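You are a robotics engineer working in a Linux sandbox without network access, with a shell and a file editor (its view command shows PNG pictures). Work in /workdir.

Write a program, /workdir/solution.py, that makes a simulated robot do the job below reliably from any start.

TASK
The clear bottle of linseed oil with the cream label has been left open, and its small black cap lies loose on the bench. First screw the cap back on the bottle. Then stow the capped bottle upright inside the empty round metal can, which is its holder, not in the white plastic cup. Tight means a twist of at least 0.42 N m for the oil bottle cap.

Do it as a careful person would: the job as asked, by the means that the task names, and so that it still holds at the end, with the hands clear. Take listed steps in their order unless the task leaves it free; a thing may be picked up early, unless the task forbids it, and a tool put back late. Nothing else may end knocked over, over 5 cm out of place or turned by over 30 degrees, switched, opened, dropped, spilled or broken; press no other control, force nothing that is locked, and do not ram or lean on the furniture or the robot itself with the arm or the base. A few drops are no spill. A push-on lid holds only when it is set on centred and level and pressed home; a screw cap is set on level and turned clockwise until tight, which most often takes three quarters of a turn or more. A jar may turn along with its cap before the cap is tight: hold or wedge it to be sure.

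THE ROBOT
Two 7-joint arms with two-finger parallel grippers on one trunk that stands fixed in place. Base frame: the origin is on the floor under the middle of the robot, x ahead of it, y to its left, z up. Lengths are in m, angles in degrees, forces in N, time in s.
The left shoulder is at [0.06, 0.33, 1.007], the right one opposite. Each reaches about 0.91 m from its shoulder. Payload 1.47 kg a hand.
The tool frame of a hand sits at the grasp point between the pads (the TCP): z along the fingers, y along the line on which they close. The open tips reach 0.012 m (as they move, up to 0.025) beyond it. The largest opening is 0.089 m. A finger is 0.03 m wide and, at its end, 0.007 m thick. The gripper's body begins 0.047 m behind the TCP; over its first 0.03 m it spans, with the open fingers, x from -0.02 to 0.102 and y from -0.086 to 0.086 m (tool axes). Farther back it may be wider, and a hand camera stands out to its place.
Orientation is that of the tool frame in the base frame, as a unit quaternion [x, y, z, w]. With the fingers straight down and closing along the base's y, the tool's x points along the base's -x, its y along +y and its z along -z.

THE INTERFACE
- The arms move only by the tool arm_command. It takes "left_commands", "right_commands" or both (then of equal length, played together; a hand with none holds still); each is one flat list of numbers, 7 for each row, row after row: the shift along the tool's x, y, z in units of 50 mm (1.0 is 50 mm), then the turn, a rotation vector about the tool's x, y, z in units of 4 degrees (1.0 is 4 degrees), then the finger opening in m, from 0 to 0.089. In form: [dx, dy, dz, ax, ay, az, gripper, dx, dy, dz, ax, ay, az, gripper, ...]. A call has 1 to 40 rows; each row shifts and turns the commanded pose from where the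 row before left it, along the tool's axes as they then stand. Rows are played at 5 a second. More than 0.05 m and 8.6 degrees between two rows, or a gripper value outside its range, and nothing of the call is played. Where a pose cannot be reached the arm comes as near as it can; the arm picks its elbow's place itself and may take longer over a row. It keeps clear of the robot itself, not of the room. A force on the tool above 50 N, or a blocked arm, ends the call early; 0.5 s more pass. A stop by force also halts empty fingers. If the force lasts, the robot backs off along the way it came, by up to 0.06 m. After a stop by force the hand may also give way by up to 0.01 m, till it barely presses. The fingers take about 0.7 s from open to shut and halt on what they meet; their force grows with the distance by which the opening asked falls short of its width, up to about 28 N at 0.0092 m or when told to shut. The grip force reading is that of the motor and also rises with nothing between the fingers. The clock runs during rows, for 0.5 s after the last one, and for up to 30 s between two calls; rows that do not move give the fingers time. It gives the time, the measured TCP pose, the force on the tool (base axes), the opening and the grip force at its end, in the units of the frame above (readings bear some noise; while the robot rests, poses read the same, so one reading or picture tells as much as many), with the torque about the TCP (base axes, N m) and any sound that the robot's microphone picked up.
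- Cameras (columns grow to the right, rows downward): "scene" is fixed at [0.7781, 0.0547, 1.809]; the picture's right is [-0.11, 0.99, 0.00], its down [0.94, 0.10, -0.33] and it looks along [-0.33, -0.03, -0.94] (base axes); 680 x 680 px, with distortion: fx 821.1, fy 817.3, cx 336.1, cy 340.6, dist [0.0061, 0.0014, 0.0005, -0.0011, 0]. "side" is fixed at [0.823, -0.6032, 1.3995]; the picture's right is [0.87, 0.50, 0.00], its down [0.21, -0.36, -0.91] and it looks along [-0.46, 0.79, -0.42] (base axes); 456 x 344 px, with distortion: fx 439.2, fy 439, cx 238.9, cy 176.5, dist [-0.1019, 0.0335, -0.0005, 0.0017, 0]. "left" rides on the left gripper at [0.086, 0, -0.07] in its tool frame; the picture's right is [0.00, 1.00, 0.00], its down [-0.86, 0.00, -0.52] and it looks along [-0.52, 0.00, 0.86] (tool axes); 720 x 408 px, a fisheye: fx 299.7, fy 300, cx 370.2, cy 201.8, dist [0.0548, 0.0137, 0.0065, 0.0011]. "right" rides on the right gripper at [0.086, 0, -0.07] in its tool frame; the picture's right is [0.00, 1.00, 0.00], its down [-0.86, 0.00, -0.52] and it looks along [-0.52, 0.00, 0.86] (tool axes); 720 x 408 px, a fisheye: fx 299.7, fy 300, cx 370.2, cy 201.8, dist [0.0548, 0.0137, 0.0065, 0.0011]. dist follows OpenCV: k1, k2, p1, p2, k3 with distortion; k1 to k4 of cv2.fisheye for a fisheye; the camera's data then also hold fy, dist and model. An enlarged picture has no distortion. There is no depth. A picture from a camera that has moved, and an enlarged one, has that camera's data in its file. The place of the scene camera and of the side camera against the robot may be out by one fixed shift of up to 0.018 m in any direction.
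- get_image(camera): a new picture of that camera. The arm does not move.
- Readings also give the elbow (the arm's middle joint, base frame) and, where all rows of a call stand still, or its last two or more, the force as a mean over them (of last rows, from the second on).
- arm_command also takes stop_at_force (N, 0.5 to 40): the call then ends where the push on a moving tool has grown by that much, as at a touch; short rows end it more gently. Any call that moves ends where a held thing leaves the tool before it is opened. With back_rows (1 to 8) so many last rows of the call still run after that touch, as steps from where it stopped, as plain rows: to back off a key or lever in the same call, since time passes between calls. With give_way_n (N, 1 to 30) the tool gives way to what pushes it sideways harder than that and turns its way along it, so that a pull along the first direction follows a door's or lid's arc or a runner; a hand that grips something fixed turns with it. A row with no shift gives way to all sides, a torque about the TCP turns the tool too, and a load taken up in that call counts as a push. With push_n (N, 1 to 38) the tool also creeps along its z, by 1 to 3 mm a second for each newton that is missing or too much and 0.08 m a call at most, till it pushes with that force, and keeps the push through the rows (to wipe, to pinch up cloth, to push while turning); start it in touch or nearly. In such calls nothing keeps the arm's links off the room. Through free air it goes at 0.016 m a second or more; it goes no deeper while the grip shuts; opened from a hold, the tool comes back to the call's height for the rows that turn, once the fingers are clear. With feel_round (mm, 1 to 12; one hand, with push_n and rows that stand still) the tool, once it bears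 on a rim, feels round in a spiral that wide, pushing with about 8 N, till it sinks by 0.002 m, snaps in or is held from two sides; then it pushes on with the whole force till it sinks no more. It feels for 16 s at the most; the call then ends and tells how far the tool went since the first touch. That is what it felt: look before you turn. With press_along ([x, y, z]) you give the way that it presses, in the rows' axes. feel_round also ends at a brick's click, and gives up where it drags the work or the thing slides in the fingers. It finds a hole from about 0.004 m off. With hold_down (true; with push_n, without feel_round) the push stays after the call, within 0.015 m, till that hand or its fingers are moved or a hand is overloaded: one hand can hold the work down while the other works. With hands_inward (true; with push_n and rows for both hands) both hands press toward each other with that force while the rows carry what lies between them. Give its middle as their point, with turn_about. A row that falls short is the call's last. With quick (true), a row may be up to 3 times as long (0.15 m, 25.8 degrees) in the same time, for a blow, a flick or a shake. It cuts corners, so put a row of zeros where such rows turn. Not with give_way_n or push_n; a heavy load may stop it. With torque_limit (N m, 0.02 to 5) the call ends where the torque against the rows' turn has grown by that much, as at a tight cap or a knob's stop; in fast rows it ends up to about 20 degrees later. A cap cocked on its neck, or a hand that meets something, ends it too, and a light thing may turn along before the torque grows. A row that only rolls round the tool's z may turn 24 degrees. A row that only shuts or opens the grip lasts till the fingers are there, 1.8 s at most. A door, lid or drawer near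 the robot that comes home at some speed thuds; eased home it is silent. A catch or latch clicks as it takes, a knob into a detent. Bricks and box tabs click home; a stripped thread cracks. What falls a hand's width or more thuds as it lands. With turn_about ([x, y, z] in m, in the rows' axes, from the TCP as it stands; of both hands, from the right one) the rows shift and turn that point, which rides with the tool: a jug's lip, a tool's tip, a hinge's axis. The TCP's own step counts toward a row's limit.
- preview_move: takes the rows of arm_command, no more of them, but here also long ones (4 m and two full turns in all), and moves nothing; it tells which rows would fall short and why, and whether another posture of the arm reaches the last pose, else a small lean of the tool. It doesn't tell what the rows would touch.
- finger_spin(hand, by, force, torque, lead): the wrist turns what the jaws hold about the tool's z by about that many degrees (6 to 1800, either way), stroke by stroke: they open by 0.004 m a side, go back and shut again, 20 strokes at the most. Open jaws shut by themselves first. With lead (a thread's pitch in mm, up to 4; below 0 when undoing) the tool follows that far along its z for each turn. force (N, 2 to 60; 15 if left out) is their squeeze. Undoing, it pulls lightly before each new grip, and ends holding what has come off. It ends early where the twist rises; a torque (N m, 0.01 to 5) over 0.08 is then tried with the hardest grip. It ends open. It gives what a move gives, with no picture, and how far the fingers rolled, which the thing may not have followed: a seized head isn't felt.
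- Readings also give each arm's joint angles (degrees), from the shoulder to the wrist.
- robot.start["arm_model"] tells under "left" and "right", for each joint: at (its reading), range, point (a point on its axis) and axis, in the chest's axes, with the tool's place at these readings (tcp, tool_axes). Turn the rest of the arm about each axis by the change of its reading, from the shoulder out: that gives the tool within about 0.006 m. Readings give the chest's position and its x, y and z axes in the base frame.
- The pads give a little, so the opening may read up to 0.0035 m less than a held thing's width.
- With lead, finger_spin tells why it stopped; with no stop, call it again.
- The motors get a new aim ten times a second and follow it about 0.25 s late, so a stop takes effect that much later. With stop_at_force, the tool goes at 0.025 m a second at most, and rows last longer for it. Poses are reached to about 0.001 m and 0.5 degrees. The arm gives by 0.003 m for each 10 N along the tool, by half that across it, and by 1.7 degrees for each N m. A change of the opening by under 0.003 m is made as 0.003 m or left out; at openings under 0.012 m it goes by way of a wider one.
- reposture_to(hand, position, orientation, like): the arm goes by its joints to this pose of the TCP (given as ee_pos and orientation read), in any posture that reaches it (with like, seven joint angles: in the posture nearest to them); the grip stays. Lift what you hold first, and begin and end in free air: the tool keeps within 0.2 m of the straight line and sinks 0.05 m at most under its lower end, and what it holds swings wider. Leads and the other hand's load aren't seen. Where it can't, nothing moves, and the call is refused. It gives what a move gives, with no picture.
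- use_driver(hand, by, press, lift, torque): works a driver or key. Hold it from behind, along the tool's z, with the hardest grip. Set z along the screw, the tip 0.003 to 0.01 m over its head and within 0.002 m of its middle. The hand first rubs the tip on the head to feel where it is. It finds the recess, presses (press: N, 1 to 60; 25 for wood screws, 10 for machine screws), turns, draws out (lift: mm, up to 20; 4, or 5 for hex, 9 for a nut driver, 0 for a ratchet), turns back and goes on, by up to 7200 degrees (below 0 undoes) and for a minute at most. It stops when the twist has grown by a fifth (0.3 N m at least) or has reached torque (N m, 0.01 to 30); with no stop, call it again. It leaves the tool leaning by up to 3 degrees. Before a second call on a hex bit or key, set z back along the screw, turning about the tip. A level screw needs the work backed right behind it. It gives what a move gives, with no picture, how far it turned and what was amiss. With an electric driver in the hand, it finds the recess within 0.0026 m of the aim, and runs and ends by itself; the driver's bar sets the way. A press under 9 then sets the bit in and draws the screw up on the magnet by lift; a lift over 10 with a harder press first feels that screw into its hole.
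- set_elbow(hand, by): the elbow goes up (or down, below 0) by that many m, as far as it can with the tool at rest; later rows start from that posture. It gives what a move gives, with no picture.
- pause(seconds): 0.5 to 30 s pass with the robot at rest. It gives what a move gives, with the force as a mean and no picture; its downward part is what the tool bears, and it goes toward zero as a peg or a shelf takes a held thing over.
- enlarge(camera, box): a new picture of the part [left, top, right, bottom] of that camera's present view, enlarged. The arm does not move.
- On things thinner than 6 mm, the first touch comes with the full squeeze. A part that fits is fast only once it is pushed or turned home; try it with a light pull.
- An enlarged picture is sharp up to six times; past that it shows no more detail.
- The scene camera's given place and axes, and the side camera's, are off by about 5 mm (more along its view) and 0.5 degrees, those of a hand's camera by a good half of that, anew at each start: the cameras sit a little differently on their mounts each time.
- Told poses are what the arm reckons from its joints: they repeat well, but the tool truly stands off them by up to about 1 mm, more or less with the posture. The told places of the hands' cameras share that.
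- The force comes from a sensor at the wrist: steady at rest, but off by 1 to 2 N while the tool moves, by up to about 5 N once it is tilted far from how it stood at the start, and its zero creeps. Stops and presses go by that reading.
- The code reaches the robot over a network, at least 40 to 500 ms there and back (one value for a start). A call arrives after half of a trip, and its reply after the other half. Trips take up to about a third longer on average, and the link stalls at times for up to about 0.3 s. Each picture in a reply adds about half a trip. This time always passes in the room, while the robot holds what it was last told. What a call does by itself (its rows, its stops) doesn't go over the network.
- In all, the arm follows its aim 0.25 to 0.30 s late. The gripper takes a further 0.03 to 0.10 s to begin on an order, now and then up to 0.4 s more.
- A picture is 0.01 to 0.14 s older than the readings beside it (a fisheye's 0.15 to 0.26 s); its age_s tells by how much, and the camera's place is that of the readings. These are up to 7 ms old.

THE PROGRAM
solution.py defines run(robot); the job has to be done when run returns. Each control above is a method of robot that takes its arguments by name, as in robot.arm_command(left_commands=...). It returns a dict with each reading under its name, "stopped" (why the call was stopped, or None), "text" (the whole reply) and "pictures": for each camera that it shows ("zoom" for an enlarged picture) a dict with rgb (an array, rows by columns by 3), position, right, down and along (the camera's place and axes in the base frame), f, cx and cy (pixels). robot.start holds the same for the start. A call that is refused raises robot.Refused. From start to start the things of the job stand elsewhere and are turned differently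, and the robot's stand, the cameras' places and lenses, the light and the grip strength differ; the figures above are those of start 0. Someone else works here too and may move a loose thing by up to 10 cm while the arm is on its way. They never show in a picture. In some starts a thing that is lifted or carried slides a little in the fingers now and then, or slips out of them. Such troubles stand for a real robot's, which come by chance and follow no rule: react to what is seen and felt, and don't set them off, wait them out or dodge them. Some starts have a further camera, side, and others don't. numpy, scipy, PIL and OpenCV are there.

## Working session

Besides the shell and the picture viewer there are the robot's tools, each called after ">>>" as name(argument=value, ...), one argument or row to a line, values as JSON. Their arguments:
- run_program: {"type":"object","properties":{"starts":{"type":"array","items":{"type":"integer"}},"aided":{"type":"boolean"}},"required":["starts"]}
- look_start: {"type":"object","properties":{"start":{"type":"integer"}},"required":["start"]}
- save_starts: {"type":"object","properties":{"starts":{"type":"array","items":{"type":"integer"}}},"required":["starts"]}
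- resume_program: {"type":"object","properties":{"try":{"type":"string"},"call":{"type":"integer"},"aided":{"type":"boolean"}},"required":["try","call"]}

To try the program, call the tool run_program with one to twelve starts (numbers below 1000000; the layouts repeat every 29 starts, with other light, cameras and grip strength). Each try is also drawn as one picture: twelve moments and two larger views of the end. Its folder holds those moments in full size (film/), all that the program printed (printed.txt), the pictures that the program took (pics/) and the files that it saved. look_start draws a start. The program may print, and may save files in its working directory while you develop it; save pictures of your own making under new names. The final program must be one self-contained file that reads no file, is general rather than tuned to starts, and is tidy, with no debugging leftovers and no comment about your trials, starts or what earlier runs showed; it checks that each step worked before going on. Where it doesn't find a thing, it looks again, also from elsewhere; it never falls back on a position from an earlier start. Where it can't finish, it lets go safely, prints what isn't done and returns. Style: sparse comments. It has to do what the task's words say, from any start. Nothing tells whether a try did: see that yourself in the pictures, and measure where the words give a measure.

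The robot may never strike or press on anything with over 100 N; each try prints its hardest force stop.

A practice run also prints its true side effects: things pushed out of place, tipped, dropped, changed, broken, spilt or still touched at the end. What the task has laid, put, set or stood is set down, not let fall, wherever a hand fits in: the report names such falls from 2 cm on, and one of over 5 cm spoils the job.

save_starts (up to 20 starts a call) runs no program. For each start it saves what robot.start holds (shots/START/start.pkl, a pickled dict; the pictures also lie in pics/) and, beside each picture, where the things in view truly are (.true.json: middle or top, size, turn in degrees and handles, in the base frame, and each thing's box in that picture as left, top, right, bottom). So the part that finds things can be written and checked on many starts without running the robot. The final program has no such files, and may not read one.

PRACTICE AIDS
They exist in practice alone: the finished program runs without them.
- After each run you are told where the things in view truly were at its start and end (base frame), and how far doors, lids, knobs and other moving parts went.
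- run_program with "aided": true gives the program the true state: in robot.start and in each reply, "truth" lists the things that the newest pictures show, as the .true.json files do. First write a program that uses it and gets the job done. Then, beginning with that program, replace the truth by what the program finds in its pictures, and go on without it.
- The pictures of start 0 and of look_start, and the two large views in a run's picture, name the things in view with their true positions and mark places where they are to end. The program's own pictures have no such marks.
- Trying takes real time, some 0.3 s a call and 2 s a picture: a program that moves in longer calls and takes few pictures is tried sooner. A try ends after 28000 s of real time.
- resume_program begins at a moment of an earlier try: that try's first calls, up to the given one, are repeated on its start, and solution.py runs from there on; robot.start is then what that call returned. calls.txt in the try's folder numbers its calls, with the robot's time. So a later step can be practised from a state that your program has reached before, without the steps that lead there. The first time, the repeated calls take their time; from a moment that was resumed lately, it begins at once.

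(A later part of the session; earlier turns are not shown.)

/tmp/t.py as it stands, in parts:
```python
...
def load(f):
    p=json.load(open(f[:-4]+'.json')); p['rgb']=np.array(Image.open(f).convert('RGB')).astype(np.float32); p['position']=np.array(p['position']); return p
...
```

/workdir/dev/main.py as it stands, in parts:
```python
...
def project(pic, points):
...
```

View /tmp/ends.png

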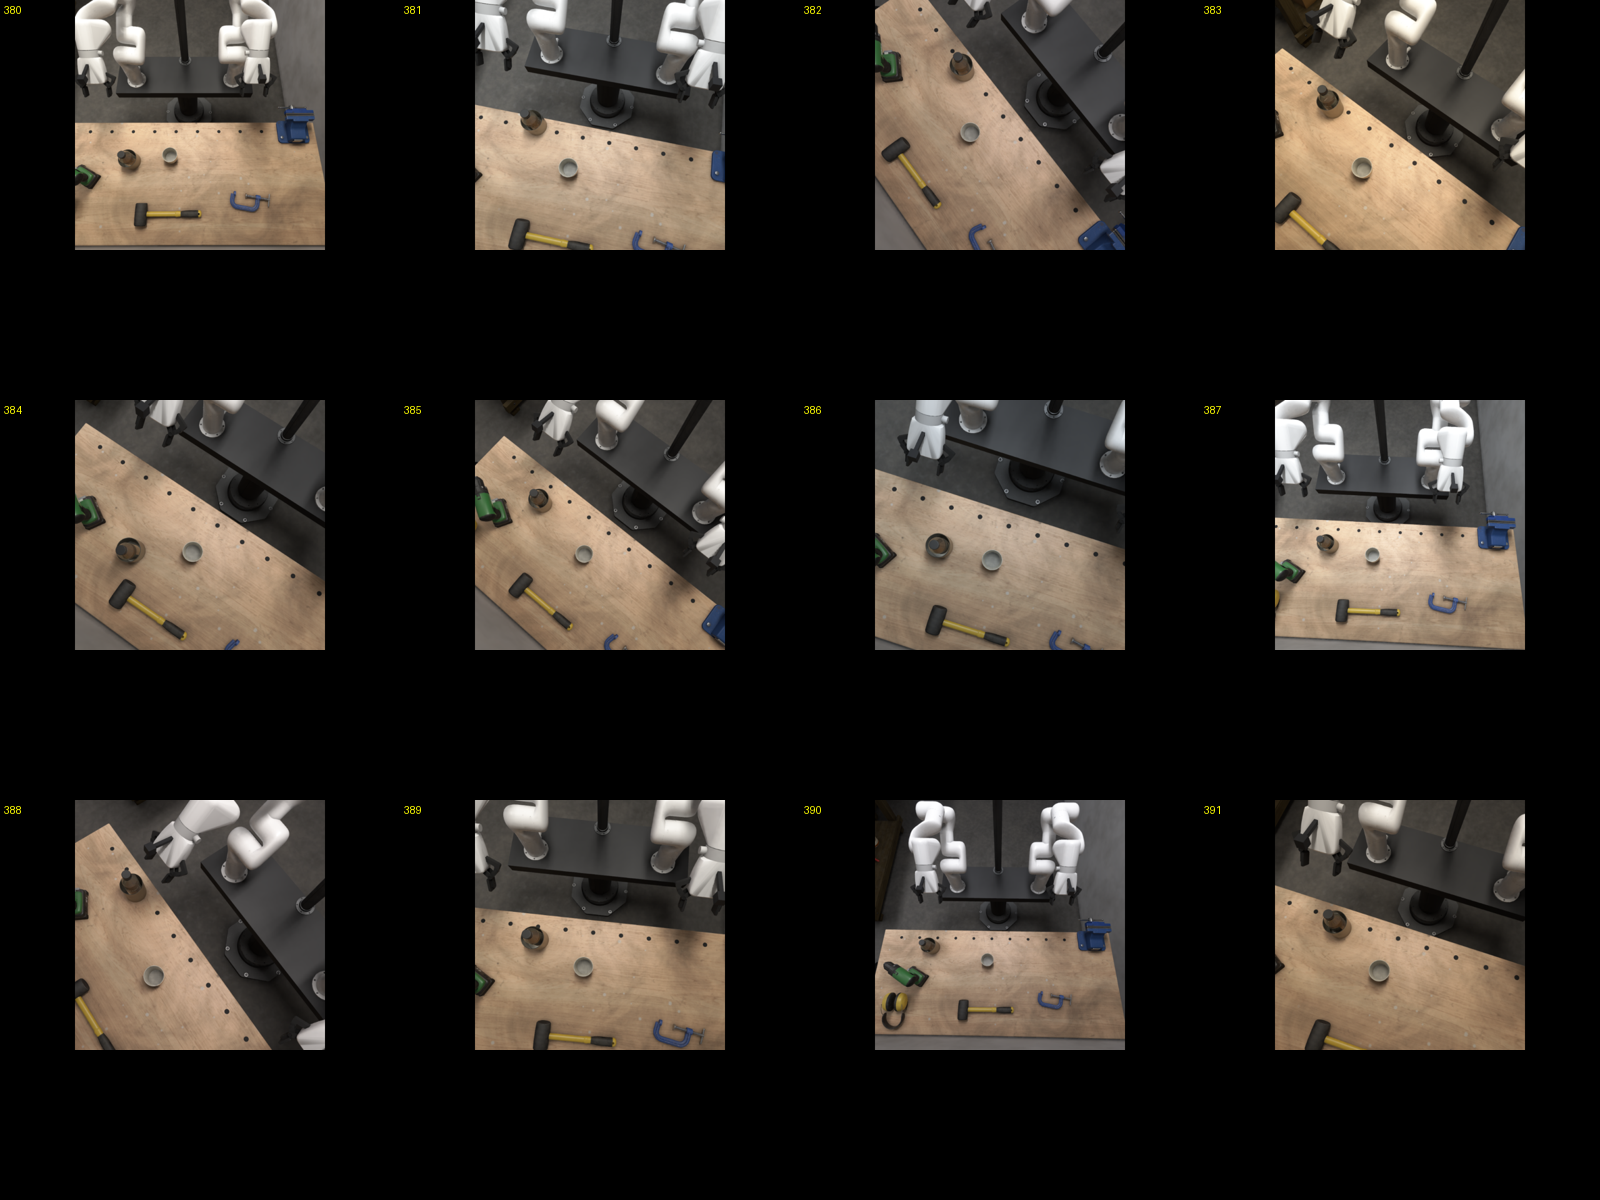

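View /tmp/slips.png

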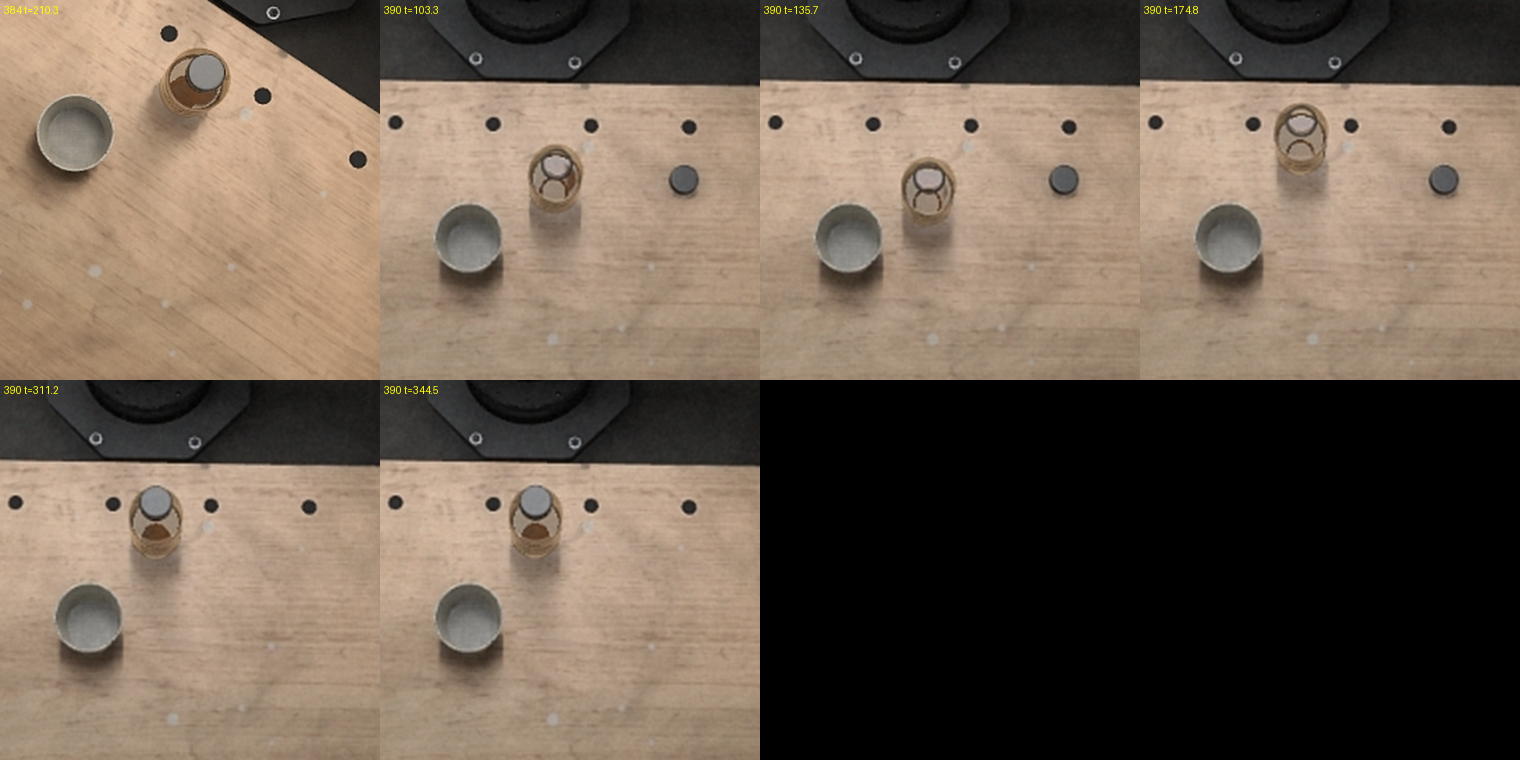

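```bash
cd /workdir && rm -f /tmp/slips2.png && python3 - <<'E'
from PIL import Image, ImageDraw
import glob,os,json,sys,numpy as np
sys.path.insert(0,'dev'); from main import project
tiles=[]
for s in (383,384,386,390,391):
    fs=sorted((f for f in glob.glob(f'runs/053_start{s}/pics/*scene.png')),key=lambda f:int(os.path.basename(f).split('_')[0]))[2:]
    for f in fs[:2 if s in(390,384,383) else 4]:
        p=json.load(open(f[:-4]+'.json')); p['position']=np.array(p['position'])
        u,v=project(p,[0.62,0.07,0.93]); h=p['f']*0.24
        im=Image.open(f).convert('RGB').crop((int(u-h),int(v-h),int(u+h),int(v+h))).resize((320,320),Image.LANCZOS); ImageDraw.Draw(im).text((4,4),f'{s} {os.path.basename(f)}',fill='red'); tiles.append(im)
W=Image.new('RGB',(5*320,(len(tiles)+4)//5*320))
for i,im in enumerate(tiles): W.paste(im,(i%5*320,i//5*320))
W.save('/tmp/slips2.png')
E
```

```text
(no output)
```

View /tmp/slips2.png

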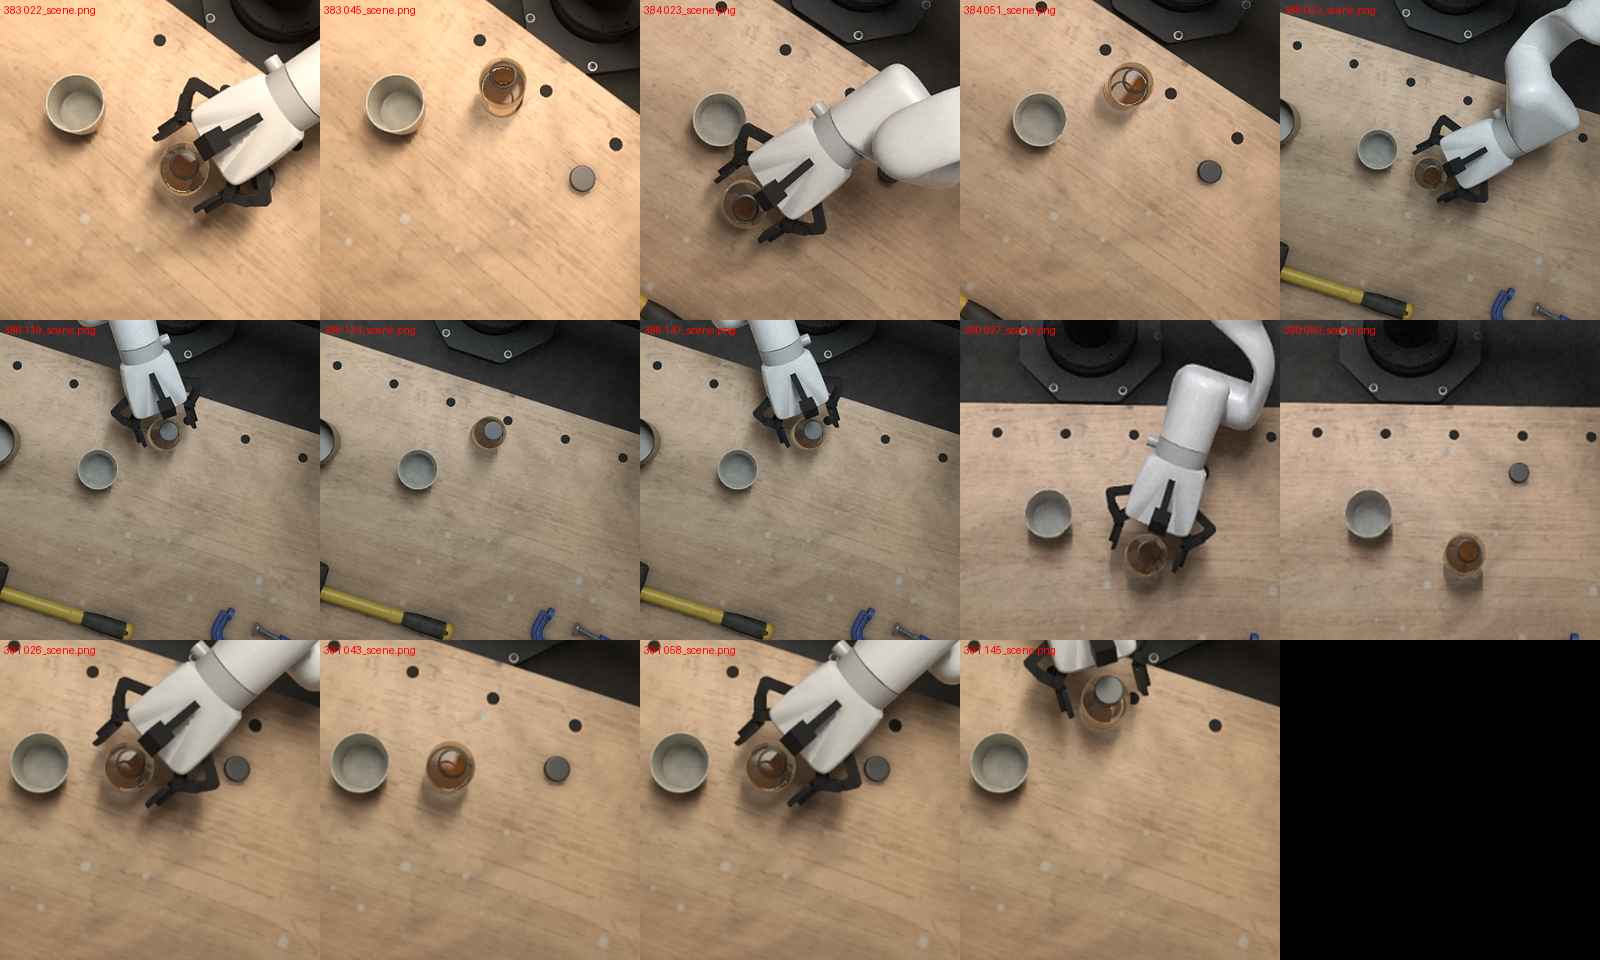

